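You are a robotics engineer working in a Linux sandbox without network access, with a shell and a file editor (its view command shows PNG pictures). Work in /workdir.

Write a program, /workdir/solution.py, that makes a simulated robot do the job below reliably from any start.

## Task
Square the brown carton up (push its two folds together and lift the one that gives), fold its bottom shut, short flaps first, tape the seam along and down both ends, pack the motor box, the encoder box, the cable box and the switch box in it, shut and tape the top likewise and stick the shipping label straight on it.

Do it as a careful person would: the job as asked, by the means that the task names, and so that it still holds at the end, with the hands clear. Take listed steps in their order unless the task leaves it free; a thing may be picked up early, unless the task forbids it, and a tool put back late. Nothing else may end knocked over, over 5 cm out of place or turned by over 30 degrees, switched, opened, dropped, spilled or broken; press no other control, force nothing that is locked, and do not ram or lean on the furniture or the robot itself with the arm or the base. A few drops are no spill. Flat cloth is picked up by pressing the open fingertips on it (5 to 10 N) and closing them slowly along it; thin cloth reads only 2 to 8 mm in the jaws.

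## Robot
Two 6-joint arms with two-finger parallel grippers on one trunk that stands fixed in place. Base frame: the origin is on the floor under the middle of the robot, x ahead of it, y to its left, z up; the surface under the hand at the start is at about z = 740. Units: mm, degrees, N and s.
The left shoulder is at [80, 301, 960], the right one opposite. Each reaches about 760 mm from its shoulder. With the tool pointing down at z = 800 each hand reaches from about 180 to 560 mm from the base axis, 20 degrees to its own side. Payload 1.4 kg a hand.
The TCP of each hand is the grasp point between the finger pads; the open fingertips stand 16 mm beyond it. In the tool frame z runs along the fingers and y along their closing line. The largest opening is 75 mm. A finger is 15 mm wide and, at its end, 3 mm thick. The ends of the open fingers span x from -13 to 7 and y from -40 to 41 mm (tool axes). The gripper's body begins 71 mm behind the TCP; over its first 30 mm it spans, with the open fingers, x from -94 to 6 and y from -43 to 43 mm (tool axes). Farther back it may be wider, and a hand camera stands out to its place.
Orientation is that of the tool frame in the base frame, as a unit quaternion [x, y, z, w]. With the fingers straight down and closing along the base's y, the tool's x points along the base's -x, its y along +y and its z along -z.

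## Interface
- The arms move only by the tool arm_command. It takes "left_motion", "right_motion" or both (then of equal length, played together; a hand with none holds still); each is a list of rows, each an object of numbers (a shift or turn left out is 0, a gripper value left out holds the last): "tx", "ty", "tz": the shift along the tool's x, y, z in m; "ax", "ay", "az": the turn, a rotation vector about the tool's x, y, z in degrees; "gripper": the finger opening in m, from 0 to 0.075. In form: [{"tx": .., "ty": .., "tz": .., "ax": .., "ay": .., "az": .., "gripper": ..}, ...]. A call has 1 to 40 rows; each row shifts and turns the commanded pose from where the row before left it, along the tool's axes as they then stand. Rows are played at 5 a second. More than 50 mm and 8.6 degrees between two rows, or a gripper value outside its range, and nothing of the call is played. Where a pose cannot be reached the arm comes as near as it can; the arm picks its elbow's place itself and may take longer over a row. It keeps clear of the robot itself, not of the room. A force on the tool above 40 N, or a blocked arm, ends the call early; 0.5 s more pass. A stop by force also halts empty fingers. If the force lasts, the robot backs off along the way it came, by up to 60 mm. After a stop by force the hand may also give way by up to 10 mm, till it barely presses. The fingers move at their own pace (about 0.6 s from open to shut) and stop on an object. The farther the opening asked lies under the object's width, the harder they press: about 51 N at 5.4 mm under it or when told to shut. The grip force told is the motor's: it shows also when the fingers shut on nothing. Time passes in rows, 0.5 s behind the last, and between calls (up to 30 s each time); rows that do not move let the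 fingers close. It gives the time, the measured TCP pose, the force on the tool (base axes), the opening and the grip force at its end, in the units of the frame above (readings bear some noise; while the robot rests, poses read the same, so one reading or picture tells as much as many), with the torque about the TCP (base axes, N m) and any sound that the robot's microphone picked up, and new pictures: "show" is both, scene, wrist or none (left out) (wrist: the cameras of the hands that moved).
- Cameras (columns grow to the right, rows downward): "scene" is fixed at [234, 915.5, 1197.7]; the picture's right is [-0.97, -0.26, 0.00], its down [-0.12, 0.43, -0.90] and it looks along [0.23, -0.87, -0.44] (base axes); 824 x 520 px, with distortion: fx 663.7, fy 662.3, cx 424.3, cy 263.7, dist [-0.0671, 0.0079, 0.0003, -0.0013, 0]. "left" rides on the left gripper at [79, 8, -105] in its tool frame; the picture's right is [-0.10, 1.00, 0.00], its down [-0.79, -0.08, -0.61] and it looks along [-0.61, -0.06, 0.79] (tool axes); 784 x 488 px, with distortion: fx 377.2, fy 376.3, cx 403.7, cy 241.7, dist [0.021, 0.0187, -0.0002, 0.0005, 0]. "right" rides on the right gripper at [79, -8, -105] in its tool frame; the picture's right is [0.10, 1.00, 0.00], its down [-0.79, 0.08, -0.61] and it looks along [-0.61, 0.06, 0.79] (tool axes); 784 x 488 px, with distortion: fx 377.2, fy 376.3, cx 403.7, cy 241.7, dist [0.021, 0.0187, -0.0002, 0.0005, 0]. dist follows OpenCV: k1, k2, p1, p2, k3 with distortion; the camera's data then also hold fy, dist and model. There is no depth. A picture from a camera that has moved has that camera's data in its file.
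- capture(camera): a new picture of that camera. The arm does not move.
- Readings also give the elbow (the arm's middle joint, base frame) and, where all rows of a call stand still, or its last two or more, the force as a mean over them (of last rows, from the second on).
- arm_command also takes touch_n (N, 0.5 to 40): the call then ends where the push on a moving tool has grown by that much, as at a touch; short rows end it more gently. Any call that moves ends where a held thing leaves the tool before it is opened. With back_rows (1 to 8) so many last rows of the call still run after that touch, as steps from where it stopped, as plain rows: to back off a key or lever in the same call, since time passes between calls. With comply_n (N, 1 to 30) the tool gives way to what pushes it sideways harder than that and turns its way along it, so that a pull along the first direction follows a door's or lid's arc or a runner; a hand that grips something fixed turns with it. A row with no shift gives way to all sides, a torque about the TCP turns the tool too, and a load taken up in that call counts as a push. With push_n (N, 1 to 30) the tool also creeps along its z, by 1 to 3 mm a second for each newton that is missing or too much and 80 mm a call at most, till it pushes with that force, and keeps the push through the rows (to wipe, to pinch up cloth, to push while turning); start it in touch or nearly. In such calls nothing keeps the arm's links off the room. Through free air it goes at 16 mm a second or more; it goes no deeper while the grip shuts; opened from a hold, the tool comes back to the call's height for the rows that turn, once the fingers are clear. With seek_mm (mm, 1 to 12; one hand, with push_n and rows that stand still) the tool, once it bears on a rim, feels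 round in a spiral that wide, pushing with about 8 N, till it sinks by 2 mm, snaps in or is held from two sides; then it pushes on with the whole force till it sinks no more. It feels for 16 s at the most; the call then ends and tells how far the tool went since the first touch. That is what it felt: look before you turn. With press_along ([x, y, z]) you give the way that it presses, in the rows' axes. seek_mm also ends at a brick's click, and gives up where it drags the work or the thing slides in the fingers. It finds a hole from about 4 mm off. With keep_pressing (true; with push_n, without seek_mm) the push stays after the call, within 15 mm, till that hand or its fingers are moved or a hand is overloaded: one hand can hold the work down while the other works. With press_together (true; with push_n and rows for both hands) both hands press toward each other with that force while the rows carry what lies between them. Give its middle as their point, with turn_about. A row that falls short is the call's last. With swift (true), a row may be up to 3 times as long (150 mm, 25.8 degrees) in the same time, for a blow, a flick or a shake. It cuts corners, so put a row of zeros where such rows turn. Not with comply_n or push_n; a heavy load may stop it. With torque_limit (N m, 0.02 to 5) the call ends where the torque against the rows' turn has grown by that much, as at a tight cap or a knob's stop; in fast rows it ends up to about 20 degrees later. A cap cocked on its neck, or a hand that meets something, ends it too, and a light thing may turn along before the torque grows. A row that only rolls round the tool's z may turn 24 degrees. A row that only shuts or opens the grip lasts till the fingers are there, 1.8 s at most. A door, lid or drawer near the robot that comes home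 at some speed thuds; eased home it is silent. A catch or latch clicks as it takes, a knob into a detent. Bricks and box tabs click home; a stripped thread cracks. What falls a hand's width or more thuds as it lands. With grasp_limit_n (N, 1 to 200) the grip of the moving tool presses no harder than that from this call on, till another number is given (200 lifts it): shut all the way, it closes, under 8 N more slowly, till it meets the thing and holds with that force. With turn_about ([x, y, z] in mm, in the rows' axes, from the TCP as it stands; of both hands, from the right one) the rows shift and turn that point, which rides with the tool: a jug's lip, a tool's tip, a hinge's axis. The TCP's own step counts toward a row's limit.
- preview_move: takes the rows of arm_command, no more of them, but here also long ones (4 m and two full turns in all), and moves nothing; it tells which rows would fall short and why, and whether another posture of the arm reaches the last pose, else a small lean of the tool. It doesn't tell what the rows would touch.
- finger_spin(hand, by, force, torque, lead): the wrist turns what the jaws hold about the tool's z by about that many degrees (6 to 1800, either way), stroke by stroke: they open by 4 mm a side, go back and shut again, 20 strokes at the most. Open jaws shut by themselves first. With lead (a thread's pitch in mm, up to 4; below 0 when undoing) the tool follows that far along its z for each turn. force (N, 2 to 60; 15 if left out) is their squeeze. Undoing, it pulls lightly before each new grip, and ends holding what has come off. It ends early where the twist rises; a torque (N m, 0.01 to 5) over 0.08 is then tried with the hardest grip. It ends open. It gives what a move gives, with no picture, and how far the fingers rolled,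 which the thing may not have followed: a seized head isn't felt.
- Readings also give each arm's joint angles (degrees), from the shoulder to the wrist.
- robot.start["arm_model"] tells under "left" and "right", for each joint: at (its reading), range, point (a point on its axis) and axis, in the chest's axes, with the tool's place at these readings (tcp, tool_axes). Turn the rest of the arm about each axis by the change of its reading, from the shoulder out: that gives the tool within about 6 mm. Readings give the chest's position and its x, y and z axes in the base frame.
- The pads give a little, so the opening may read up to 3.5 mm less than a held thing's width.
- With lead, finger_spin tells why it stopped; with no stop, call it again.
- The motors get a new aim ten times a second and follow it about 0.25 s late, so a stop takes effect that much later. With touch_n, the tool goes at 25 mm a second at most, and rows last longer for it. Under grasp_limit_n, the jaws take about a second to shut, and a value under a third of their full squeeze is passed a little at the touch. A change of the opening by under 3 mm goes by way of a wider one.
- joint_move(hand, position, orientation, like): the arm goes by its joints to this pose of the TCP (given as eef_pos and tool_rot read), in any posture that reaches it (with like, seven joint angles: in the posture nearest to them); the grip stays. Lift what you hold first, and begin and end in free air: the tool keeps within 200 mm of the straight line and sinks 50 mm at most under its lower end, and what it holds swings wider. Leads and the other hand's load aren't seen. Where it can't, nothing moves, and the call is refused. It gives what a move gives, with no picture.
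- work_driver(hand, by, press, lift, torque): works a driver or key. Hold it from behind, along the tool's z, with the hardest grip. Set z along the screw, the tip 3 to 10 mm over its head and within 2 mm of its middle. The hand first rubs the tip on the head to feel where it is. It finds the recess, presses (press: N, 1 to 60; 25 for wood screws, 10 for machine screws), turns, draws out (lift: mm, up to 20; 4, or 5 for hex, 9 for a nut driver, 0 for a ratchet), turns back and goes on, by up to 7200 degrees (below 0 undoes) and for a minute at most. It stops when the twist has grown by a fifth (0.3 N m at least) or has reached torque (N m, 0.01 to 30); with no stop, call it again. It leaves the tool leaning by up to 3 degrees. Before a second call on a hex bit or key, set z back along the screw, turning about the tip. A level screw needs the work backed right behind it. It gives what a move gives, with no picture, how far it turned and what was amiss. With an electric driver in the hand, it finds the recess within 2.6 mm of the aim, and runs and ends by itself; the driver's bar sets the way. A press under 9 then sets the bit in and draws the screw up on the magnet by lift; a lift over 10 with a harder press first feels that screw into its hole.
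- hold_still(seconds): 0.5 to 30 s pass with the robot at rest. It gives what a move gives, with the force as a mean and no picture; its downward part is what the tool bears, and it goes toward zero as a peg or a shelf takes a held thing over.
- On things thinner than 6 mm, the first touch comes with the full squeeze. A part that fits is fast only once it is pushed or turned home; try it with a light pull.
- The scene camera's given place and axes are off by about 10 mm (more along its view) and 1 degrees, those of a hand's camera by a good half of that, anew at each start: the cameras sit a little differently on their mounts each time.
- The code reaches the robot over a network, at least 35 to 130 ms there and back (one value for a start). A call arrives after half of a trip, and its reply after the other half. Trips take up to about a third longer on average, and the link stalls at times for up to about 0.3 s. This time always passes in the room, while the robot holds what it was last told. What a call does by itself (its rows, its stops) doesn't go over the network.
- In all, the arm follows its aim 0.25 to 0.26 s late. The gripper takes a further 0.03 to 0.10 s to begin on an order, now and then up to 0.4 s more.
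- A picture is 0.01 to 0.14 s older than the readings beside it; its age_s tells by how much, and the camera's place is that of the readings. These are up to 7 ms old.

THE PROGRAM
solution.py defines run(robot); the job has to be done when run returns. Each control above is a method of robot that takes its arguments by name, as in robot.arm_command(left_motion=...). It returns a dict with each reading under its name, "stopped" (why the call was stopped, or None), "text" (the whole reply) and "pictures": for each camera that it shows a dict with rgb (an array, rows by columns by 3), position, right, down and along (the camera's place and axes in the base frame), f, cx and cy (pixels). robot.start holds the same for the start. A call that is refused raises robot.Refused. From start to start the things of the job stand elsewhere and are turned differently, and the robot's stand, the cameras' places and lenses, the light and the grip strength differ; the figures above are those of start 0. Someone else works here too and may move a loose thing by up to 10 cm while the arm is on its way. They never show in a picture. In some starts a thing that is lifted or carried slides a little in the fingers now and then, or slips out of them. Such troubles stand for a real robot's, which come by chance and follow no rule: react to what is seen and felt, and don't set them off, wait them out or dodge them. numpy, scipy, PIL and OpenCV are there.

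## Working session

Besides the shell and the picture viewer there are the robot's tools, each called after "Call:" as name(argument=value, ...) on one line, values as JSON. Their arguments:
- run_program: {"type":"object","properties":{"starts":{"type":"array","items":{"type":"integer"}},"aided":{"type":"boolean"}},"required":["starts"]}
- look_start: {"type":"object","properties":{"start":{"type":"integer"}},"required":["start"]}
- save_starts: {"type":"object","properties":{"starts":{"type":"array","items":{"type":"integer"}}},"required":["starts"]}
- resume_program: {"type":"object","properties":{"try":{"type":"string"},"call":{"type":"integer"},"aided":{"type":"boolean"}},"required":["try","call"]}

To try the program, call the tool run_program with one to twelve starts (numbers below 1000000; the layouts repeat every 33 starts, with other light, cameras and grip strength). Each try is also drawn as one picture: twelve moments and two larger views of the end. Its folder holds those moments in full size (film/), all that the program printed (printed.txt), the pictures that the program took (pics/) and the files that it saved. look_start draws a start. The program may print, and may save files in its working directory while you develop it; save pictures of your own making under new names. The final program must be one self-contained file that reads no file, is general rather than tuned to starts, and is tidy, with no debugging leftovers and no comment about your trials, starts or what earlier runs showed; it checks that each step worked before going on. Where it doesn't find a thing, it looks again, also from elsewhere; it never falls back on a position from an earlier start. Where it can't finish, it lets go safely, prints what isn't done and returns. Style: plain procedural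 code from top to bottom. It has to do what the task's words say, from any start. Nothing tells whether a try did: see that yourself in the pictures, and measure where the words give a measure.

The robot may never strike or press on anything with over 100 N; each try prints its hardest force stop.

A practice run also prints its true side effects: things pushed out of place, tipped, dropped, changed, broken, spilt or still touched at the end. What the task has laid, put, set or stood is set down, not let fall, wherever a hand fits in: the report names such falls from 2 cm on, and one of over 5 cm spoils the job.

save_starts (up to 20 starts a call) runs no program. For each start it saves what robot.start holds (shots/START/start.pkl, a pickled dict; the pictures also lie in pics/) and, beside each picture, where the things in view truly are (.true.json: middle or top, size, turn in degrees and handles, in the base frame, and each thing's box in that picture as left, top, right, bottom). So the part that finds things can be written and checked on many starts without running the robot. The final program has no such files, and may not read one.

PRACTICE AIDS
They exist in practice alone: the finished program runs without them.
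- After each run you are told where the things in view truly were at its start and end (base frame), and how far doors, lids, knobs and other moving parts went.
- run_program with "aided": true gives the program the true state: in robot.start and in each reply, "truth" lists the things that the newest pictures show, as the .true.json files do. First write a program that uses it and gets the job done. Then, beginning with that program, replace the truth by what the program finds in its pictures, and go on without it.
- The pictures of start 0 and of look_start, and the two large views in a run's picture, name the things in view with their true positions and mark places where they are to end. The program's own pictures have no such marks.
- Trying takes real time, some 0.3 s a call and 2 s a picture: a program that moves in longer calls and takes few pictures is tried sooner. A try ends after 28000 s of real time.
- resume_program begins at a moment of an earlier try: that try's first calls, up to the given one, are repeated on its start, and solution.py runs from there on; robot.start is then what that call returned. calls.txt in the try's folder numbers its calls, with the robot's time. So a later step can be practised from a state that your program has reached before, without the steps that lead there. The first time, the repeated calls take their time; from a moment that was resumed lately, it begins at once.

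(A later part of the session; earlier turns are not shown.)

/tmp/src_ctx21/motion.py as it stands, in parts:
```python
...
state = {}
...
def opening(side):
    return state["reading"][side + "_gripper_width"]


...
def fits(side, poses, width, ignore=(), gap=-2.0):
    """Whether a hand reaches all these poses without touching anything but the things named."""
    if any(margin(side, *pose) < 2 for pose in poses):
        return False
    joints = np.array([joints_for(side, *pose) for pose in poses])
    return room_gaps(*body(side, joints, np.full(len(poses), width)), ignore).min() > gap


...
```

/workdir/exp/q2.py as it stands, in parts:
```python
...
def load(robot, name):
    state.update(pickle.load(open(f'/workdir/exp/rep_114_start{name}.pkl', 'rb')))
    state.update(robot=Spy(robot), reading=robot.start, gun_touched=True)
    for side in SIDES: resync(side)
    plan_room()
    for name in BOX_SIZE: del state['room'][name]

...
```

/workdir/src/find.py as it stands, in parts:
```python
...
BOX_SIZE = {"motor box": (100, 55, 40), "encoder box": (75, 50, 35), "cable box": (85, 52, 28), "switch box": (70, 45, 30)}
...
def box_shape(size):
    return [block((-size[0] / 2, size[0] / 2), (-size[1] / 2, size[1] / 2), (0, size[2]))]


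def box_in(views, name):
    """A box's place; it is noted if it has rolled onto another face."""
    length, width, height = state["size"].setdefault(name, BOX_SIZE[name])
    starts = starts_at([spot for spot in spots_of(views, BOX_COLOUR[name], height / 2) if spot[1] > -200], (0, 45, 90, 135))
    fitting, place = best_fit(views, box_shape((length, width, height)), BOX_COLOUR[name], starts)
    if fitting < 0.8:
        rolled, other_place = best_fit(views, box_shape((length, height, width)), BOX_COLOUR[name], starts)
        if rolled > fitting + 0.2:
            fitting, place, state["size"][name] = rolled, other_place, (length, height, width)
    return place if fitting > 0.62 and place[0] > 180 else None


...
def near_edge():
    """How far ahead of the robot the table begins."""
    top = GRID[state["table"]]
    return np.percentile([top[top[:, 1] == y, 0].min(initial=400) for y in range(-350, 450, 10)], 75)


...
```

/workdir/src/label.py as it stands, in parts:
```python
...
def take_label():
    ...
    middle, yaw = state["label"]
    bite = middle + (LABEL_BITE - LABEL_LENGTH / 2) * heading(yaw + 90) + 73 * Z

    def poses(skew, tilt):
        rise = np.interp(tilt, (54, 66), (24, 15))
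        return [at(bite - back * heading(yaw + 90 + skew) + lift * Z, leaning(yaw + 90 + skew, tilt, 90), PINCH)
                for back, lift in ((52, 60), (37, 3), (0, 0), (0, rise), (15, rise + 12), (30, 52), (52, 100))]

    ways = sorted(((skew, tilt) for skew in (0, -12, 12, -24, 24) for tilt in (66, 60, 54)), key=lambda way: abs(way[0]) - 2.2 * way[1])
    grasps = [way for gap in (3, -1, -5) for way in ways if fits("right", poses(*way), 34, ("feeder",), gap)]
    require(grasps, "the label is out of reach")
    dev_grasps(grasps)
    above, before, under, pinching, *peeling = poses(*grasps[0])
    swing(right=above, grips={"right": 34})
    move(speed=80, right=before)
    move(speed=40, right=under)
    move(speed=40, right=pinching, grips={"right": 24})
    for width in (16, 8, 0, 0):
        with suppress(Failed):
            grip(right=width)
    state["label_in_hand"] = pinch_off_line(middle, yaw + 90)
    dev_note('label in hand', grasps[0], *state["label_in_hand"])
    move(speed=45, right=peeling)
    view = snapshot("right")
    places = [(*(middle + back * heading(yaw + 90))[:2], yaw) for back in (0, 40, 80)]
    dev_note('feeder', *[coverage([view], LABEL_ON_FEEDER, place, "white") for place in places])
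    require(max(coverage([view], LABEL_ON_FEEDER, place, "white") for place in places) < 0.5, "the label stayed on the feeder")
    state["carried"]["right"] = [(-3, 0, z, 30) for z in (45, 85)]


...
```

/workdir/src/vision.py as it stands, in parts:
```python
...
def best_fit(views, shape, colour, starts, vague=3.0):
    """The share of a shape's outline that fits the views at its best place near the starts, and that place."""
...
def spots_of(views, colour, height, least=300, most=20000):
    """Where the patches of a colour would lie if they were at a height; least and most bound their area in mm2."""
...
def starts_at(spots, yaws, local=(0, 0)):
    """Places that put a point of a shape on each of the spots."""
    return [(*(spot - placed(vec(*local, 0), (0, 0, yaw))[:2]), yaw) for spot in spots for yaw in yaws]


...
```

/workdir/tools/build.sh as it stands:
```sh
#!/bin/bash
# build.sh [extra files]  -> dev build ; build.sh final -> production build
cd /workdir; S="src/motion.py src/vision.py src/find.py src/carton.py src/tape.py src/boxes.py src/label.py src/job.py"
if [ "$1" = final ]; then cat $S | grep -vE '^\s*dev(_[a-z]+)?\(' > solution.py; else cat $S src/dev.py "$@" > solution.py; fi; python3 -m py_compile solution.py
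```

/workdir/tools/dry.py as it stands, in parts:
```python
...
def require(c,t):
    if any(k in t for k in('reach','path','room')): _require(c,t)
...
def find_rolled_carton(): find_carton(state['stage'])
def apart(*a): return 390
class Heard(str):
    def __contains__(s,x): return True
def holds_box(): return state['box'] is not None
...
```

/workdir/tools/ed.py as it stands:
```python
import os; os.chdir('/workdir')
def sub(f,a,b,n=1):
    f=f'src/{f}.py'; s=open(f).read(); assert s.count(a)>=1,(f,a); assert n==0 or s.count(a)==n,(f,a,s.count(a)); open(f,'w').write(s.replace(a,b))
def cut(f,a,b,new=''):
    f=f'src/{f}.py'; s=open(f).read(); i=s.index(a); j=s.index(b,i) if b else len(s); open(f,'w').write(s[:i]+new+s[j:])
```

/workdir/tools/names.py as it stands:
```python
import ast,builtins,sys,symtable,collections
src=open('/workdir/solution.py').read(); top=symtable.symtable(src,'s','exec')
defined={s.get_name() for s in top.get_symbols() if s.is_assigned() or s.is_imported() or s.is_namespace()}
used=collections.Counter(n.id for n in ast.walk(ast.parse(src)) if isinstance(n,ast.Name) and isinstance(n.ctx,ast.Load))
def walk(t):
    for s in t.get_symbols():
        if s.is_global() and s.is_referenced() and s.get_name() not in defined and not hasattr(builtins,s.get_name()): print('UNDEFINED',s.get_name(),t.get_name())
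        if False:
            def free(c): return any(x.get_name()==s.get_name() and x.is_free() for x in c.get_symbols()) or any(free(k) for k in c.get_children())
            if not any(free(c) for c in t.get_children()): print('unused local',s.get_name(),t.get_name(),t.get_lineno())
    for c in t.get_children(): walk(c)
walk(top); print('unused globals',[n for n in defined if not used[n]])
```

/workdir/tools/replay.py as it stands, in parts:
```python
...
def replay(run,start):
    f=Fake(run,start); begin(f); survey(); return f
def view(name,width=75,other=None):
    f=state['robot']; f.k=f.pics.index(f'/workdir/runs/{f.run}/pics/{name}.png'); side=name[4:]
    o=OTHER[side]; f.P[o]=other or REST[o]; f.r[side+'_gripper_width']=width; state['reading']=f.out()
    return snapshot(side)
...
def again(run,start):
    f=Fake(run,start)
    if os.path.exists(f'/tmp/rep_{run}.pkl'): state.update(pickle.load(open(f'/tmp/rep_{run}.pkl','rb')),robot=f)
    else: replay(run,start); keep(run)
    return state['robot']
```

```bash
cd /workdir; for s in 115 116 118 119 120 122 124 125; do echo "== $s"; grep "TIP\|NOTE\|GRASPS\|FAILED\|stopped" runs/121_start$s/log.txt | awk '/TIP/{printf "%s %s %s %s |", $2,$4,$5,$6; next} {print "\n"$0; next}' | grep -v '^$' | cut -c1-330; grep "TRUE label" runs/121_start$s/log.txt | tail -2; done
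```

```text
== 115
   GRASPS [(0, 54), (-12, 54), (12, 54), (-24, 54), (24, 54), (0, 66)]
move 580.2 -301.1 816.8] |move 617.6 -302.9 816.2] |move 616.1 -302.8 832.8] |grip 616.4 -302.5 833.7] |grip 616.1 -301.5 833.4] |grip 615.3 -303. 832.5] |grip 615.3 -303. 832.5] |
   NOTE label in hand (0, 54) -0.31 -0.08
move 567.9 -298.2 913.4] |
   NOTE feeder 0.05 0.0 0.0
   TRUE label {'centre': [665.0, -306.0, 827.0], 'yaw': -95.0, 'tilt': 0, 'foot_top_z': [815.0, 839.0]}
   TRUE label {'centre': [603.0, -301.0, 880.0], 'yaw': -95.0, 'tilt': 47, 'foot_top_z': [841.0, 920.0]}
== 116
   GRASPS [(24, 60), (24, 54), (0, 66), (-12, 66), (12, 66), (0, 60)]
move 483.3 -414.9 819.7] |move 509.3 -388.3 815.5] |move 507.6 -387.4 828.9] |grip 508.2 -388.1 830.5] |grip 508.7 -388.4 830.5] |grip 506.1 -389.3 830.1] |grip 506.3 -389.5 829.9] |
   NOTE label in hand (24, 60) -0.32 23.94
move 470.8 -421.5 908.6] |
   NOTE feeder 0.09 0.05 0.11
   TRUE label {'centre': [547.0, -372.0, 829.0], 'yaw': -66.0, 'tilt': 10, 'foot_top_z': [815.0, 844.0]}
   TRUE label {'centre': [502.0, -409.0, 881.0], 'yaw': -65.0, 'tilt': 42, 'foot_top_z': [840.0, 922.0]}
== 118
   GRASPS [(0, 66), (-12, 66), (12, 66), (0, 60), (-24, 66), (24, 66)]
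move 552.5 -365.2 816.8] |move 589.7 -358.5 815.2] |move 588. -356.3 832.3] |grip 588.2 -357.3 832.6] |grip 588.2 -357.3 832.6] |grip 586.9 -357.4 830.8] |grip 586.9 -357.4 830.8] |
   NOTE label in hand (0, 54) 0.77 0.37
move 539.9 -369. 911.5] |
   NOTE feeder 0.04 0.05 0.3
   TRUE label {'centre': [632.0, -348.0, 827.0], 'yaw': -78.0, 'tilt': 0, 'foot_top_z': [815.0, 838.0]}
   TRUE label {'centre': [572.0, -360.0, 879.0], 'yaw': -78.0, 'tilt': 47, 'foot_top_z': [839.0, 919.0]}
== 119
   GRASPS [(0, 60), (-12, 60), (12, 60), (0, 54), (-12, 54), (12, 54)]
move 667.3 -375.2 817.8] |move 703.7 -388.7 816. |move 701.5 -388.8 830.4] |grip 700.6 -388.7 830. |grip 699.4 -387.9 828.2] |grip 701.6 -389.9 832.4] |grip 701.7 -389.6 832.5] |
   NOTE label in hand (0, 54) -0.49 -0.08
move 656.1 -371.2 910.5] |
   NOTE feeder 0.07 0.04 0.18
   TRUE label {'centre': [742.0, -401.0, 827.0], 'yaw': -111.0, 'tilt': 2, 'foot_top_z': [815.0, 840.0]}
   TRUE label {'centre': [684.0, -380.0, 877.0], 'yaw': -111.0, 'tilt': 48, 'foot_top_z': [836.0, 917.0]}
== 120
   GRASPS [(12, 66), (0, 60), (24, 66), (12, 60), (0, 54), (24, 60)]
move 554.2 -366.6 817.2] |move 591.1 -357.6 814.3] |move 589.3 -357.9 832.6] |grip 590.2 -357. 833. |grip 589.4 -357. 832.6] |grip 588.5 -356.8 831.7] |grip 588.6 -357.1 831.6] |
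   NOTE label in hand (0, 54) 1.93 0.19
move 542.6 -369.6 911.2] |
   NOTE feeder 0.26 0.25 0.22
   TRUE label {'centre': [632.0, -348.0, 827.0], 'yaw': -78.0, 'tilt': 0, 'foot_top_z': [815.0, 838.0]}
   TRUE label {'centre': [573.0, -362.0, 878.0], 'yaw': -78.0, 'tilt': 48, 'foot_top_z': [837.0, 918.0]}
== 122
   GRASPS [(0, 60), (-24, 66), (-12, 60), (12, 60), (0, 54), (-12, 54)]
move 581.3 -364.2 815.6] |move 619.5 -373.7 815.7] |move 617. -373.3 831.7] |grip 617.1 -374.3 832.6] |grip 617.1 -374.3 832.6] |grip 616.3 -374.2 831.5] |grip 616.3 -374.2 831.5] |
   NOTE label in hand (0, 54) 0.4 -0.15
move 570.1 -362.3 912.8] |
   NOTE feeder 0.03 0.0 0.14
   TRUE label {'centre': [662.0, -390.0, 827.0], 'yaw': -107.0, 'tilt': 0, 'foot_top_z': [815.0, 839.0]}
   TRUE label {'centre': [603.0, -377.0, 881.0], 'yaw': -107.0, 'tilt': 47, 'foot_top_z': [841.0, 920.0]}
== 124
   GRASPS [(0, 66), (12, 66), (24, 66), (12, 60), (24, 60), (12, 54)]
move 571.2 -266.6 817.8] |move 602.9 -286.4 816.8] |move 602.5 -286.4 827.3] |grip 601.8 -287.5 826.4] |grip 601.6 -287.6 826. |grip 600.9 -287.4 825. |grip 600.9 -287.4 825. |
   NOTE label in hand (0, 66) -1.16 0.01
move 559.8 -261.7 913.9] |
   NOTE feeder 0.04 0.0 0.0
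   TRUE label {'centre': [643.0, -308.0, 823.0], 'yaw': -121.0, 'tilt': 1, 'foot_top_z': [815.0, 832.0]}
   TRUE label {'centre': [594.0, -279.0, 888.0], 'yaw': -121.0, 'tilt': 38, 'foot_top_z': [856.0, 921.0]}
== 125
   GRASPS [(-12, 66), (0, 60), (-24, 66), (-12, 60), (12, 60), (0, 54)]
move 597. -331.5 815.9] |move 635.1 -340.1 815.9] |move 632. -339.8 831.4] |grip 632.1 -339.8 830.8] |grip 632.8 -340.9 832.4] |grip 633.4 -340. 833.1] |grip 633.4 -340. 833.1] |
   NOTE label in hand (0, 54) 1.55 -0.07
move 584.9 -331.8 911.4] |
   NOTE feeder 0.01 0.0 0.0
   TRUE label {'centre': [680.0, -351.0, 827.0], 'yaw': -103.0, 'tilt': 0, 'foot_top_z': [815.0, 838.0]}
   TRUE label {'centre': [619.0, -341.0, 877.0], 'yaw': -103.0, 'tilt': 48, 'foot_top_z': [836.0, 917.0]}
```

```bash
cd /workdir && python3 - <<'EOF'
exec(open('/workdir/tools/ed.py').read())
cut('label','    ways = sorted(','    require(grasps,','''    grasps = [(skew, tilt) for least in (-1, -6) for skew in (0, -12, 12, -24, 24) for gap in (least + 4, least)
              for tilt in (66, 60, 54) if fits("right", poses(skew, tilt), 34, ("feeder",), gap)]
''')
sub('label','for back in (0, 40, 80)]','for back in (0, 50)]')
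sub('label','for place in places) < 0.5,','for place in places) < 0.65,')
EOF
cat > /tmp/box.py <<'EOF'
exec(open('/workdir/tools/replay.py').read())
again('114_start115',115)
name='switch box'; L,W,H=BOX_SIZE[name]
for p in ('404_left','407_left','428_left','490_left'):
    v=view(p); starts=starts_at([s for s in spots_of([v],'red',15) if s[1]>-200],(0,45,90,135))
    print(p,[best_fit([v],box_shape(sz),'red',starts) for sz in ((L,W,H),(L,H,W))])
    for sz in ((L,W,H),(L,H,W)):
        state['size'][name]=sz; print('   believed',sz,'->',box_in([v],name),state['size'][name])
EOF
(python3 /tmp/box.py &  python3 tools/dry.py 20 22; wait); python3 - <<'EOF'
exec(open('/workdir/tools/replay.py').read())
out=[]
for L in range(33):
    S=pickle.load(open(f'/workdir/surveys/{L}.pkl','rb')); state['table']=S['table']; out.append((L,int(near_edge())))
print(out)
print([(s,int(state.update(table=pickle.load(open(f'/workdir/exp/rep_114_start{s}.pkl','rb'))['table']) or near_edge())) for s in range(114,126)])
EOF
```

```text
20 FAIL making room: the fingers do not feel the motor box as it seems to lie t=26 pics 4 cpu 0 442.0 430.0 G[ 487. -520.]54 {}
22 FAIL making room: the fingers do not feel the motor box as it seems to lie t=27 pics 4 cpu 0 442.0 430.0 G[ 456. -539.]54 {}
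404_left [(np.float64(0.8181818181818182), array([423.2, 340. , -69.9])), (np.float64(1.0), array([417.8, 336.4, 111. ]))]
   believed (70, 45, 30) -> [423.2 340.  -69.9] (70, 45, 30)
   believed (70, 30, 45) -> [417.8 336.4 111. ] (70, 30, 45)
407_left [(np.float64(0.7894736842105263), array([422.2, 340.8, 109. ])), (np.float64(1.0), array([416.5, 338.2, -69.4]))]
   believed (70, 45, 30) -> [416.5 338.2 -69.4] (70, 30, 45)
   believed (70, 30, 45) -> [416.5 338.2 -69.4] (70, 30, 45)
428_left [(np.float64(0.8333333333333334), array([424.1, 341.9, 109. ])), (np.float64(1.0), array([418.8, 339.4, 110.3]))]
   believed (70, 45, 30) -> [424.1 341.9 109. ] (70, 45, 30)
   believed (70, 30, 45) -> [418.8 339.4 110.3] (70, 30, 45)
490_left [(np.float64(0.8611111111111112), array([436.3, 345.8, 109.7])), (np.float64(1.0), array([430.9, 343.3, 109.9]))]
   believed (70, 45, 30) -> [436.3 345.8 109.7] (70, 45, 30)
   believed (70, 30, 45) -> [430.9 343.3 -70.2] (70, 30, 45)
[(0, 240), (1, 160), (2, 280), (3, 170), (4, 240), (5, 230), (6, 290), (7, 190), (8, 240), (9, 230), (10, 240), (11, 240), (12, 190), (13, 280), (14, 240), (15, 190), (16, 280), (17, 160), (18, 230), (19, 160), (20, 330), (21, 230), (22, 330), (23, 210), (24, 180), (25, 160), (26, 280), (27, 230), (28, 190), (29, 220), (30, 240), (31, 190), (32, 230)]
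[(114, 190), (115, 280), (116, 200), (117, 232), (118, 200), (119, 330), (120, 240), (121, 330), (122, 200), (123, 190), (124, 180), (125, 280)]
```

```bash
cd /workdir && python3 - <<'EOF'
exec(open('/workdir/tools/ed.py').read())
sub('find','''    if fitting < 0.8:
''','''    if fitting < 0.9:
''')
sub('find','if rolled > fitting + 0.2:','if rolled > min(fitting + 0.2, 0.97):')
s=open('tools/dry.py').read()
s=s.replace("def apart(*a): return 390","def apart(*a): return 390\n_op=opening\ndef opening(side): return _op(side)+7*(sys._getframe(1).f_code.co_name=='pick_box')")
open('tools/dry.py','w').write(s)
EOF
cat tools/dryall.sh; (python3 tools/dry.py 20 6 16 & python3 tools/dry.py 22 2 26; wait)
```

```text
cd /workdir; (timeout 550 python3 tools/dry.py $(seq 0 2 32) > /tmp/d0.txt 2>&1 &) ; timeout 550 python3 tools/dry.py $(seq 1 2 31) > /tmp/d1.txt 2>&1; while pgrep -f tools/dry.py >/dev/null; do sleep 1; done; cat /tmp/d0.txt /tmp/d1.txt | sort -n | sed 's/\.0 / /g; s/\. / /g; s/\.\]/]/g' | cut -c1-300
20 ok t=743 pics 67 cpu 19 442.0 430.0 G[ 487. -520.]54 m>[400. 350.] s>[350. 250.] e~[436. 327.]r0 G[ 418. -444.]9 {}
22 ok t=766 pics 68 cpu 23 442.0 430.0 G[ 456. -539.]54 m>[400. 350.] s>[375. 550.] e>[400. 350.] c>[400. 350.] G[ 409. -439.]12 {}
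6 ok t=731 pics 66 cpu 19 420.0 430.0 G[ 505. -461.]54 m>[400. 350.] c~[447. 293.]r0 e~[560. 340.]r108 G[ 454. -347.]7 {}
2 ok t=724 pics 63 cpu 21 400.0 430.0 G[ 428. -491.]54 s~[637.  89.]r90 s>[575. 300.] G[ 358. -330.]9 {}
16 ok t=728 pics 64 cpu 21 400.0 430.0 G[ 400. -491.]54 e~[441. 360.]r0 s~[515. 390.]r108 G[ 352. -342.]10 {}
26 ok t=708 pics 63 cpu 19 400.0 430.0 G[ 407. -494.]54 m>[375. 350.] s~[459. 301.]r0 G[ 357. -401.]8 {}
```

```bash
cd /workdir && tools/build.sh final && python3 tools/names.py && grep -c "dev" solution.py; awk 'length>140' solution.py | wc -l; sed -n '/^def take_label/,/^def dab/p' solution.py; cp solution.py /tmp/final_A.py
```

```text
unused globals ['run']
0
0
def take_label():
    """Pinch the end that stands out from the feeder and peel the label off; notes how it sits in the fingers.

    The lower finger lifts that end before the fingers shut, little by little; else they would squeeze the label away."""
    rest("left")
    find_label(state["label"][0])
    middle, yaw = state["label"]
    bite = middle + (LABEL_BITE - LABEL_LENGTH / 2) * heading(yaw + 90) + 73 * Z

    def poses(skew, tilt):
        rise = np.interp(tilt, (54, 66), (24, 15))
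        return [at(bite - back * heading(yaw + 90 + skew) + lift * Z, leaning(yaw + 90 + skew, tilt, 90), PINCH)
                for back, lift in ((52, 60), (37, 3), (0, 0), (0, rise), (15, rise + 12), (30, 52), (52, 100))]

    grasps = [(skew, tilt) for least in (-1, -6) for skew in (0, -12, 12, -24, 24) for gap in (least + 4, least)
              for tilt in (66, 60, 54) if fits("right", poses(skew, tilt), 34, ("feeder",), gap)]
    require(grasps, "the label is out of reach")
    above, before, under, pinching, *peeling = poses(*grasps[0])
    swing(right=above, grips={"right": 34})
    move(speed=80, right=before)
    move(speed=40, right=under)
    move(speed=40, right=pinching, grips={"right": 24})
    for width in (16, 8, 0, 0):
        with suppress(Failed):
            grip(right=width)
    state["label_in_hand"] = pinch_off_line(middle, yaw + 90)
    move(speed=45, right=peeling)
    view = snapshot("right")
    places = [(*(middle + back * heading(yaw + 90))[:2], yaw) for back in (0, 50)]
    require(max(coverage([view], LABEL_ON_FEEDER, place, "white") for place in places) < 0.65, "the label stayed on the feeder")
    state["carried"]["right"] = [(-3, 0, z, 30) for z in (45, 85)]


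def dab(spot, yaw, lift=0.0, push=0.0):
```

Call:
run_program(starts=[152,154,134,135,136,137,138,139,140,141,142,143])

```text
start 152: the program ran to its end; ended at 1032 s after 553 calls; force stops 0; side effects: none; picture: runs/122_start152/film.png
truly, at the start (base frame, mm): brown carton middle [487.0, 9.0, 742.0], turned -81.0 degrees; motor box middle [364.0, 247.0, 760.0], turned 96.0 degrees; brown carton inside top [443.0, 2.0, 828.0], turned -81.0 degrees; encoder box middle [668.0, 386.0, 757.0], turned -119.0 degrees; cable box middle [640.0, 262.0, 754.0], turned -174.0 degrees; switch box middle [460.0, 190.0, 755.0], turned 19.0 degrees; shipping label middle [739.0, -400.0, 815.0], turned -112.0 degrees; brown carton back bottom flap middle [420.0, -174.0, 752.0], turned to 0.0 degrees (shut 90.0, open 0.0); brown carton front bottom flap middle [394.0, -6.0, 742.0], turned to 0.0 degrees (shut 90.0, open 0.0); brown carton right bottom flap middle [429.0, -208.0, 745.0], turned to -0.0 degrees (shut 90.0, open 0.0); blue shorts middle [126.0, 593.0, 766.0], its own corners (two of the hem, then the upper outer ends) [[176.0, 578.0, 741.0], [94.0, 547.0, 741.0], [83.0, 605.0, 761.0], [91.0, 624.0, 741.0]], the middle of its top edge [44.0, 573.0, 759.0], 28% lying open; brown carton left bottom flap middle [392.0, 30.0, 749.0], turned to 0.0 degrees (shut 90.0, open 0.0); brown carton back wall middle [512.0, -159.0, 752.0], turned to 178.0 degrees (shut 90.0, open 0.0); brown carton right wall middle [518.0, -194.0, 745.0], turned to 2.0 degrees (shut 90.0, open 0.0); brown carton left wall middle [481.0, 43.0, 749.0], turned to 2.0 degrees (shut 90.0, open 0.0); tennis ball middle [492.0, 500.0, 777.0], turned -117.0 degrees
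truly, at the end (base frame, mm): brown carton middle [533.0, 17.0, 792.0], turned -91.0 degrees; shipping label middle [403.0, 15.0, 845.0], turned -1.0 degrees; brown carton left top flap middle [446.0, 99.0, 838.0], turned to 91.9 degrees (shut 90.0, open 0.0); brown carton left wall middle [447.0, 142.0, 792.0], turned to 91.4 degrees (shut 90.0, open 0.0); brown carton right wall middle [445.0, -102.0, 792.0], turned to 91.4 degrees (shut 90.0, open 0.0); tennis ball middle [492.0, 500.0, 777.0], turned -117.0 degrees; brown carton right top flap middle [447.0, -58.0, 839.0], turned to 89.8 degrees (shut 90.0, open 0.0); red tape gun middle [506.0, -414.0, 769.0], turned 7.0 degrees; brown carton back top flap middle [403.0, 23.0, 843.0], turned to 90.1 degrees (shut 90.0, open 0.0); white dish middle [492.0, 500.0, 751.0], turned -117.0 degrees; brown carton back wall middle [359.0, 23.0, 792.0], turned to 88.6 degrees (shut 90.0, open 0.0); blue shorts middle [126.0, 593.0, 766.0], its own corners (two of the hem, then the upper outer ends) [[176.0, 578.0, 741.0], [94.0, 547.0, 741.0], [83.0, 605.0, 761.0], [91.0, 624.0, 741.0]], the middle of its top edge [44.0, 573.0, 759.0], 28% lying open; brown carton front top flap middle [490.0, 18.0, 843.0], turned to 90.1 degrees (shut 90.0, open 0.0); brown carton back bottom flap middle [403.0, 23.0, 742.0], turned to 90.0 degrees (shut 90.0, open 0.0)
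truly, parts that move: brown carton back bottom flap turns from 90 (shut) to 0 (open) degrees: 0 at the start, 0 to 90.4 on the way, 90 at the end; brown carton front bottom flap turns from 90 (shut) to 0 (open) degrees: 0 at the start, 0 to 91 on the way, 90 at the end; brown carton right bottom flap turns from 90 (shut) to 0 (open) degrees: -0 at the start, -0 to 157 on the way, 89.7 at the end; brown carton left bottom flap turns from 90 (shut) to 0 (open) degrees: 0 at the start, 0 to 157.7 on the way, 89.9 at the end; brown carton back wall turns from 90 (shut) to 0 (open) degrees: 178 at the start, 45 to 178 on the way, 88.6 at the end; brown carton right wall turns from 90 (shut) to 0 (open) degrees: 2 at the start, 2 to 135 on the way, 91.4 at the end; brown carton left wall turns from 90 (shut) to 0 (open) degrees: 2 at the start, 2 to 135 on the way, 91.4 at the end; brown carton back top flap turns from 90 (shut) to 0 (open) degrees: 0 at the start, -2.1 to 90.4 on the way, 90.1 at the end
Trouble: no tape went on the right half of the seam and the left half of the seam and the left end.
The carton is packed, taped and labelled.

start 154: the program ran to its end; ended at 919 s after 489 calls; force stops 0; side effects: none; picture: runs/122_start154/film.png
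truly, at the start (base frame, mm): brown carton middle [471.0, 25.0, 742.0], turned -65.0 degrees; motor box middle [447.0, 255.0, 760.0], turned 84.0 degrees; brown carton inside top [430.0, 7.0, 828.0], turned -65.0 degrees; encoder box middle [636.0, 341.0, 757.0], turned -117.0 degrees; cable box middle [677.0, 220.0, 754.0], turned 157.0 degrees; switch box middle [574.0, 216.0, 755.0], turned -78.0 degrees; shipping label middle [738.0, -399.0, 815.0], turned -62.0 degrees; brown carton left bottom flap middle [375.0, 20.0, 749.0], turned to 0.0 degrees (shut 90.0, open 0.0); brown carton front bottom flap middle [386.0, -14.0, 742.0], turned to 0.0 degrees (shut 90.0, open 0.0); brown carton left wall middle [456.0, 57.0, 749.0], turned to 2.0 degrees (shut 90.0, open 0.0); brown carton back bottom flap middle [456.0, -168.0, 752.0], turned to 0.0 degrees (shut 90.0, open 0.0); tennis ball middle [484.0, 468.0, 777.0], turned -88.0 degrees; brown carton left top flap middle [538.0, 94.0, 749.0], turned to 0.0 degrees (shut 90.0, open 0.0); white dish middle [484.0, 468.0, 751.0], turned -88.0 degrees; brown carton right bottom flap middle [474.0, -199.0, 745.0], turned to -0.0 degrees (shut 90.0, open 0.0); brown carton front top flap middle [556.0, 64.0, 742.0], turned to 0.0 degrees (shut 90.0, open 0.0)
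truly, at the end (base frame, mm): brown carton middle [534.0, 23.0, 792.0], turned -92.0 degrees; shipping label middle [404.0, 26.0, 845.0], turned -2.0 degrees; brown carton left top flap middle [452.0, 102.0, 838.0], turned to 91.7 degrees (shut 90.0, open 0.0); brown carton left wall middle [452.0, 145.0, 792.0], turned to 87.8 degrees (shut 90.0, open 0.0); tennis ball middle [484.0, 468.0, 777.0], turned -88.0 degrees; red tape gun middle [500.0, -401.0, 769.0], turned 11.0 degrees; brown carton right wall middle [442.0, -99.0, 792.0], turned to 87.8 degrees (shut 90.0, open 0.0); brown carton right top flap middle [442.0, -55.0, 839.0], turned to 89.9 degrees (shut 90.0, open 0.0); white dish middle [484.0, 468.0, 751.0], turned -88.0 degrees; brown carton back top flap middle [403.0, 22.0, 843.0], turned to 90.1 degrees (shut 90.0, open 0.0); brown carton back wall middle [360.0, 24.0, 792.0], turned to 92.2 degrees (shut 90.0, open 0.0); brown carton left bottom flap middle [452.0, 102.0, 745.0], turned to 89.7 degrees (shut 90.0, open 0.0); brown carton front top flap middle [491.0, 24.0, 843.0], turned to 90.1 degrees (shut 90.0, open 0.0); brown carton back bottom flap middle [403.0, 22.0, 742.0], turned to 90.0 degrees (shut 90.0, open 0.0)
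truly, parts that move: brown carton left bottom flap turns from 90 (shut) to 0 (open) degrees: 0 at the start, 0 to 155.1 on the way, 89.7 at the end; brown carton front bottom flap turns from 90 (shut) to 0 (open) degrees: 0 at the start, 0 to 90.4 on the way, 90 at the end; brown carton left wall turns from 90 (shut) to 0 (open) degrees: 2 at the start, 2 to 135 on the way, 87.8 at the end; brown carton back bottom flap turns from 90 (shut) to 0 (open) degrees: 0 at the start, 0 to 90.4 on the way, 90 at the end; brown carton left top flap turns from 90 (shut) to 0 (open) degrees: 0 at the start, 0 to 154.1 on the way, 91.7 at the end; brown carton right bottom flap turns from 90 (shut) to 0 (open) degrees: -0 at the start, -0 to 156 on the way, 89.7 at the end; brown carton front top flap turns from 90 (shut) to 0 (open) degrees: 0 at the start, -0.7 to 90.3 on the way, 90.1 at the end; brown carton back wall turns from 90 (shut) to 0 (open) degrees: 178 at the start, 45 to 178 on the way, 92.2 at the end
The carton is packed, taped and labelled.

start 134: the program ran to its end; ended at 885 s after 458 calls; force stops 0; side effects: none; picture: runs/122_start134/film.png
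truly, at the start (base frame, mm): brown carton middle [448.0, 121.0, 742.0], turned -105.0 degrees; motor box middle [361.0, 415.0, 760.0], turned -143.0 degrees; brown carton inside top [405.0, 132.0, 828.0], turned -105.0 degrees; encoder box middle [488.0, 348.0, 757.0], turned -172.0 degrees; cable box middle [537.0, 467.0, 754.0], turned 48.0 degrees; switch box middle [664.0, 4.0, 755.0], turned 120.0 degrees; shipping label middle [697.0, -267.0, 815.0], turned -120.0 degrees; brown carton back bottom flap middle [314.0, -20.0, 752.0], turned to 0.0 degrees (shut 90.0, open 0.0); brown carton right bottom flap middle [309.0, -55.0, 745.0], turned to -0.0 degrees (shut 90.0, open 0.0); brown carton back wall middle [405.0, -44.0, 752.0], turned to 178.0 degrees (shut 90.0, open 0.0); brown carton left bottom flap middle [370.0, 177.0, 749.0], turned to 0.0 degrees (shut 90.0, open 0.0); brown carton front bottom flap middle [357.0, 144.0, 742.0], turned to 0.0 degrees (shut 90.0, open 0.0); brown carton left wall middle [457.0, 155.0, 749.0], turned to 2.0 degrees (shut 90.0, open 0.0); brown carton back top flap middle [496.0, -67.0, 752.0], turned to 0.0 degrees (shut 90.0, open 0.0); tennis ball middle [371.0, 565.0, 777.0], turned -117.0 degrees; white dish middle [371.0, 565.0, 751.0], turned -117.0 degrees
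truly, at the end (base frame, mm): brown carton middle [493.0, 24.0, 792.0], turned -92.0 degrees; shipping label middle [360.0, 27.0, 845.0], turned -3.0 degrees; brown carton left top flap middle [410.0, 103.0, 838.0], turned to 91.9 degrees (shut 90.0, open 0.0); brown carton left wall middle [410.0, 146.0, 792.0], turned to 87.9 degrees (shut 90.0, open 0.0); red tape gun middle [448.0, -299.0, 769.0], turned 8.0 degrees; brown carton right wall middle [402.0, -98.0, 792.0], turned to 87.9 degrees (shut 90.0, open 0.0); brown carton right top flap middle [402.0, -55.0, 839.0], turned to 89.9 degrees (shut 90.0, open 0.0); tennis ball middle [371.0, 565.0, 777.0], turned -117.0 degrees; brown carton back top flap middle [362.0, 22.0, 843.0], turned to 90.0 degrees (shut 90.0, open 0.0); white dish middle [371.0, 565.0, 751.0], turned -117.0 degrees; brown carton left bottom flap middle [410.0, 103.0, 745.0], turned to 89.7 degrees (shut 90.0, open 0.0); brown carton back wall middle [319.0, 24.0, 792.0], turned to 92.1 degrees (shut 90.0, open 0.0); brown carton front top flap middle [450.0, 26.0, 843.0], turned to 90.1 degrees (shut 90.0, open 0.0); brown carton right bottom flap middle [402.0, -55.0, 745.0], turned to 89.7 degrees (shut 90.0, open 0.0); brown carton back bottom flap middle [362.0, 22.0, 742.0], turned to 90.0 degrees (shut 90.0, open 0.0)
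truly, parts that move: brown carton back bottom flap turns from 90 (shut) to 0 (open) degrees: 0 at the start, 0 to 90.4 on the way, 90 at the end; brown carton right bottom flap turns from 90 (shut) to 0 (open) degrees: -0 at the start, -0 to 154.8 on the way, 89.7 at the end; brown carton back wall turns from 90 (shut) to 0 (open) degrees: 178 at the start, 45 to 178 on the way, 92.1 at the end; brown carton left bottom flap turns from 90 (shut) to 0 (open) degrees: 0 at the start, 0 to 154.9 on the way, 89.7 at the end; brown carton front bottom flap turns from 90 (shut) to 0 (open) degrees: 0 at the start, 0 to 90.4 on the way, 90 at the end; brown carton left wall turns from 90 (shut) to 0 (open) degrees: 2 at the start, 2 to 135 on the way, 87.9 at the end; brown carton back top flap turns from 90 (shut) to 0 (open) degrees: 0 at the start, -1.5 to 90.5 on the way, 90 at the end; brown carton right wall turns from 90 (shut) to 0 (open) degrees: 2 at the start, 2 to 135 on the way, 87.9 at the end
The carton is packed, taped and labelled.

start 135: the program ran to its end; ended at 929 s after 480 calls; force stops 0; side effects: none; picture: runs/122_start135/film.png
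truly, at the start (base frame, mm): brown carton middle [245.0, 65.0, 742.0], turned -68.0 degrees; motor box middle [420.0, 379.0, 760.0], turned 95.0 degrees; brown carton inside top [204.0, 48.0, 828.0], turned -68.0 degrees; encoder box middle [419.0, 265.0, 757.0], turned -25.0 degrees; cable box middle [520.0, 133.0, 754.0], turned -61.0 degrees; switch box middle [588.0, 311.0, 755.0], turned -163.0 degrees; shipping label middle [641.0, -358.0, 815.0], turned -79.0 degrees; brown carton back wall middle [310.0, -92.0, 752.0], turned to 178.0 degrees (shut 90.0, open 0.0); brown carton back bottom flap middle [223.0, -127.0, 752.0], turned to 0.0 degrees (shut 90.0, open 0.0); brown carton left wall middle [232.0, 98.0, 749.0], turned to 2.0 degrees (shut 90.0, open 0.0); brown carton back top flap middle [397.0, -56.0, 752.0], turned to 0.0 degrees (shut 90.0, open 0.0); brown carton right wall middle [323.0, -125.0, 745.0], turned to 2.0 degrees (shut 90.0, open 0.0); brown carton front bottom flap middle [158.0, 30.0, 742.0], turned to 0.0 degrees (shut 90.0, open 0.0); tennis ball middle [244.0, 375.0, 777.0], turned -72.0 degrees; brown carton front top flap middle [332.0, 101.0, 742.0], turned to 0.0 degrees (shut 90.0, open 0.0); brown carton left bottom flap middle [149.0, 64.0, 749.0], turned to 0.0 degrees (shut 90.0, open 0.0)
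truly, at the end (base frame, mm): brown carton middle [491.0, 24.0, 792.0], turned -92.0 degrees; shipping label middle [362.0, 27.0, 845.0], turned -1.0 degrees; tennis ball middle [244.0, 375.0, 777.0], turned -72.0 degrees; red tape gun middle [341.0, -329.0, 769.0], turned -8.0 degrees; white dish middle [244.0, 375.0, 751.0], turned -72.0 degrees; brown carton left top flap middle [409.0, 103.0, 839.0], turned to 90.6 degrees (shut 90.0, open 0.0); brown carton left wall middle [409.0, 146.0, 792.0], turned to 87.8 degrees (shut 90.0, open 0.0); brown carton right wall middle [400.0, -98.0, 792.0], turned to 87.8 degrees (shut 90.0, open 0.0); brown carton right top flap middle [400.0, -55.0, 839.0], turned to 89.9 degrees (shut 90.0, open 0.0); brown carton back top flap middle [361.0, 23.0, 843.0], turned to 90.0 degrees (shut 90.0, open 0.0); brown carton left bottom flap middle [409.0, 103.0, 745.0], turned to 89.7 degrees (shut 90.0, open 0.0); brown carton back wall middle [318.0, 24.0, 792.0], turned to 92.2 degrees (shut 90.0, open 0.0); brown carton front top flap middle [448.0, 25.0, 843.0], turned to 90.1 degrees (shut 90.0, open 0.0); brown carton back bottom flap middle [361.0, 23.0, 742.0], turned to 90.0 degrees (shut 90.0, open 0.0)
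truly, parts that move: brown carton back wall turns from 90 (shut) to 0 (open) degrees: 178 at the start, 45 to 178 on the way, 92.2 at the end; brown carton back bottom flap turns from 90 (shut) to 0 (open) degrees: 0 at the start, 0 to 90.4 on the way, 90 at the end; brown carton left wall turns from 90 (shut) to 0 (open) degrees: 2 at the start, 2 to 135 on the way, 87.8 at the end; brown carton back top flap turns from 90 (shut) to 0 (open) degrees: 0 at the start, -1.5 to 90.4 on the way, 90 at the end; brown carton right wall turns from 90 (shut) to 0 (open) degrees: 2 at the start, 2 to 135 on the way, 87.8 at the end; brown carton front bottom flap turns from 90 (shut) to 0 (open) degrees: 0 at the start, 0 to 90.4 on the way, 90.2 at the end; brown carton front top flap turns from 90 (shut) to 0 (open) degrees: 0 at the start, -1.5 to 90.3 on the way, 90.1 at the end; brown carton left bottom flap turns from 90 (shut) to 0 (open) degrees: 0 at the start, 0 to 153.7 on the way, 89.7 at the end
The carton is packed, taped and labelled.

start 136: the program ran to its end; ended at 952 s after 500 calls; force stops 0; side effects: none; picture: runs/122_start136/film.png
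truly, at the start (base frame, mm): brown carton middle [430.0, 105.0, 742.0], turned -90.0 degrees; motor box middle [492.0, 329.0, 760.0], turned -51.0 degrees; brown carton inside top [385.0, 105.0, 828.0], turned -90.0 degrees; encoder box middle [512.0, 459.0, 757.0], turned -89.0 degrees; cable box middle [634.0, 184.0, 754.0], turned -118.0 degrees; switch box middle [625.0, 440.0, 755.0], turned 146.0 degrees; shipping label middle [625.0, -335.0, 815.0], turned -90.0 degrees; brown carton back bottom flap middle [336.0, -65.0, 752.0], turned to 0.0 degrees (shut 90.0, open 0.0); brown carton right bottom flap middle [340.0, -100.0, 745.0], turned to -0.0 degrees (shut 90.0, open 0.0); brown carton back wall middle [430.0, -65.0, 752.0], turned to 178.0 degrees (shut 90.0, open 0.0); brown carton front bottom flap middle [336.0, 105.0, 742.0], turned to 0.0 degrees (shut 90.0, open 0.0); tennis ball middle [360.0, 500.0, 777.0], turned -90.0 degrees; brown carton right wall middle [430.0, -100.0, 745.0], turned to 2.0 degrees (shut 90.0, open 0.0); brown carton left bottom flap middle [340.0, 140.0, 749.0], turned to 0.0 degrees (shut 90.0, open 0.0); white dish middle [360.0, 500.0, 751.0], turned -90.0 degrees; blue shorts middle [26.0, 643.0, 766.0], its own corners (two of the hem, then the upper outer ends) [[76.0, 628.0, 741.0], [-6.0, 598.0, 741.0], [-17.0, 655.0, 761.0], [-9.0, 674.0, 741.0]], the middle of its top edge [-56.0, 623.0, 759.0], 28% lying open
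truly, at the end (base frame, mm): brown carton middle [491.0, 24.0, 792.0], turned -92.0 degrees; shipping label middle [362.0, 33.0, 845.0], turned -1.0 degrees; red tape gun middle [390.0, -359.0, 769.0], turned 10.0 degrees; tennis ball middle [360.0, 500.0, 777.0], turned -90.0 degrees; brown carton left top flap middle [408.0, 102.0, 838.0], turned to 91.1 degrees (shut 90.0, open 0.0); brown carton left wall middle [408.0, 145.0, 792.0], turned to 87.8 degrees (shut 90.0, open 0.0); white dish middle [360.0, 500.0, 751.0], turned -90.0 degrees; brown carton right wall middle [400.0, -98.0, 792.0], turned to 87.8 degrees (shut 90.0, open 0.0); brown carton right top flap middle [400.0, -55.0, 839.0], turned to 89.9 degrees (shut 90.0, open 0.0); brown carton back top flap middle [361.0, 22.0, 843.0], turned to 90.1 degrees (shut 90.0, open 0.0); brown carton left bottom flap middle [409.0, 102.0, 745.0], turned to 89.7 degrees (shut 90.0, open 0.0); brown carton back wall middle [318.0, 23.0, 792.0], turned to 92.2 degrees (shut 90.0, open 0.0); brown carton front top flap middle [448.0, 25.0, 843.0], turned to 90.1 degrees (shut 90.0, open 0.0); brown carton back bottom flap middle [361.0, 22.0, 742.0], turned to 90.0 degrees (shut 90.0, open 0.0)
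truly, parts that move: brown carton back bottom flap turns from 90 (shut) to 0 (open) degrees: 0 at the start, 0 to 90.4 on the way, 90 at the end; brown carton right bottom flap turns from 90 (shut) to 0 (open) degrees: -0 at the start, -0 to 156.1 on the way, 89.7 at the end; brown carton back wall turns from 90 (shut) to 0 (open) degrees: 178 at the start, 45 to 178 on the way, 92.2 at the end; brown carton front bottom flap turns from 90 (shut) to 0 (open) degrees: 0 at the start, 0 to 90.4 on the way, 90 at the end; brown carton right wall turns from 90 (shut) to 0 (open) degrees: 2 at the start, 2 to 135 on the way, 87.8 at the end; brown carton left bottom flap turns from 90 (shut) to 0 (open) degrees: 0 at the start, 0 to 154.8 on the way, 89.7 at the end; brown carton left wall turns from 90 (shut) to 0 (open) degrees: 2 at the start, 2 to 135 on the way, 87.8 at the end; brown carton left top flap turns from 90 (shut) to 0 (open) degrees: 0 at the start, 0 to 153.1 on the way, 91.1 at the end
The carton is packed, taped and labelled.

start 137: the program ran to its end; ended at 898 s after 481 calls; force stops 0; side effects: none; picture: runs/122_start137/film.png
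truly, at the start (base frame, mm): brown carton middle [403.0, -39.0, 742.0], turned -89.0 degrees; motor box middle [368.0, 276.0, 760.0], turned -101.0 degrees; brown carton inside top [359.0, -40.0, 828.0], turned -89.0 degrees; encoder box middle [567.0, 378.0, 757.0], turned -148.0 degrees; cable box middle [331.0, 159.0, 754.0], turned 175.0 degrees; switch box middle [465.0, 256.0, 755.0], turned 105.0 degrees; shipping label middle [674.0, -455.0, 815.0], turned -65.0 degrees; brown carton front bottom flap middle [310.0, -41.0, 742.0], turned to 0.0 degrees (shut 90.0, open 0.0); brown carton left bottom flap middle [313.0, -6.0, 749.0], turned to 0.0 degrees (shut 90.0, open 0.0); brown carton left wall middle [403.0, -4.0, 749.0], turned to 2.0 degrees (shut 90.0, open 0.0); brown carton back bottom flap middle [313.0, -211.0, 752.0], turned to 0.0 degrees (shut 90.0, open 0.0); brown carton back wall middle [407.0, -209.0, 752.0], turned to 178.0 degrees (shut 90.0, open 0.0); brown carton right bottom flap middle [318.0, -246.0, 745.0], turned to -0.0 degrees (shut 90.0, open 0.0); brown carton right wall middle [408.0, -244.0, 745.0], turned to 2.0 degrees (shut 90.0, open 0.0); brown carton left top flap middle [493.0, -2.0, 749.0], turned to 0.0 degrees (shut 90.0, open 0.0); brown carton front top flap middle [497.0, -37.0, 742.0], turned to 0.0 degrees (shut 90.0, open 0.0)
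truly, at the end (base frame, mm): brown carton middle [491.0, 22.0, 792.0], turned -92.0 degrees; shipping label middle [363.0, 27.0, 845.0], turned -1.0 degrees; tennis ball middle [409.0, 405.0, 777.0], turned -94.0 degrees; white dish middle [409.0, 405.0, 751.0], turned -94.0 degrees; brown carton left top flap middle [408.0, 100.0, 837.0], turned to 92.7 degrees (shut 90.0, open 0.0); red tape gun middle [421.0, -446.0, 769.0], turned 12.0 degrees; brown carton left wall middle [408.0, 144.0, 792.0], turned to 87.7 degrees (shut 90.0, open 0.0); brown carton right wall middle [400.0, -100.0, 792.0], turned to 87.7 degrees (shut 90.0, open 0.0); brown carton right top flap middle [400.0, -57.0, 839.0], turned to 89.9 degrees (shut 90.0, open 0.0); brown carton back top flap middle [360.0, 20.0, 843.0], turned to 90.1 degrees (shut 90.0, open 0.0); brown carton left bottom flap middle [408.0, 100.0, 745.0], turned to 89.7 degrees (shut 90.0, open 0.0); brown carton back wall middle [317.0, 21.0, 792.0], turned to 92.3 degrees (shut 90.0, open 0.0); brown carton front top flap middle [448.0, 24.0, 843.0], turned to 90.2 degrees (shut 90.0, open 0.0); brown carton back bottom flap middle [360.0, 20.0, 742.0], turned to 90.0 degrees (shut 90.0, open 0.0)
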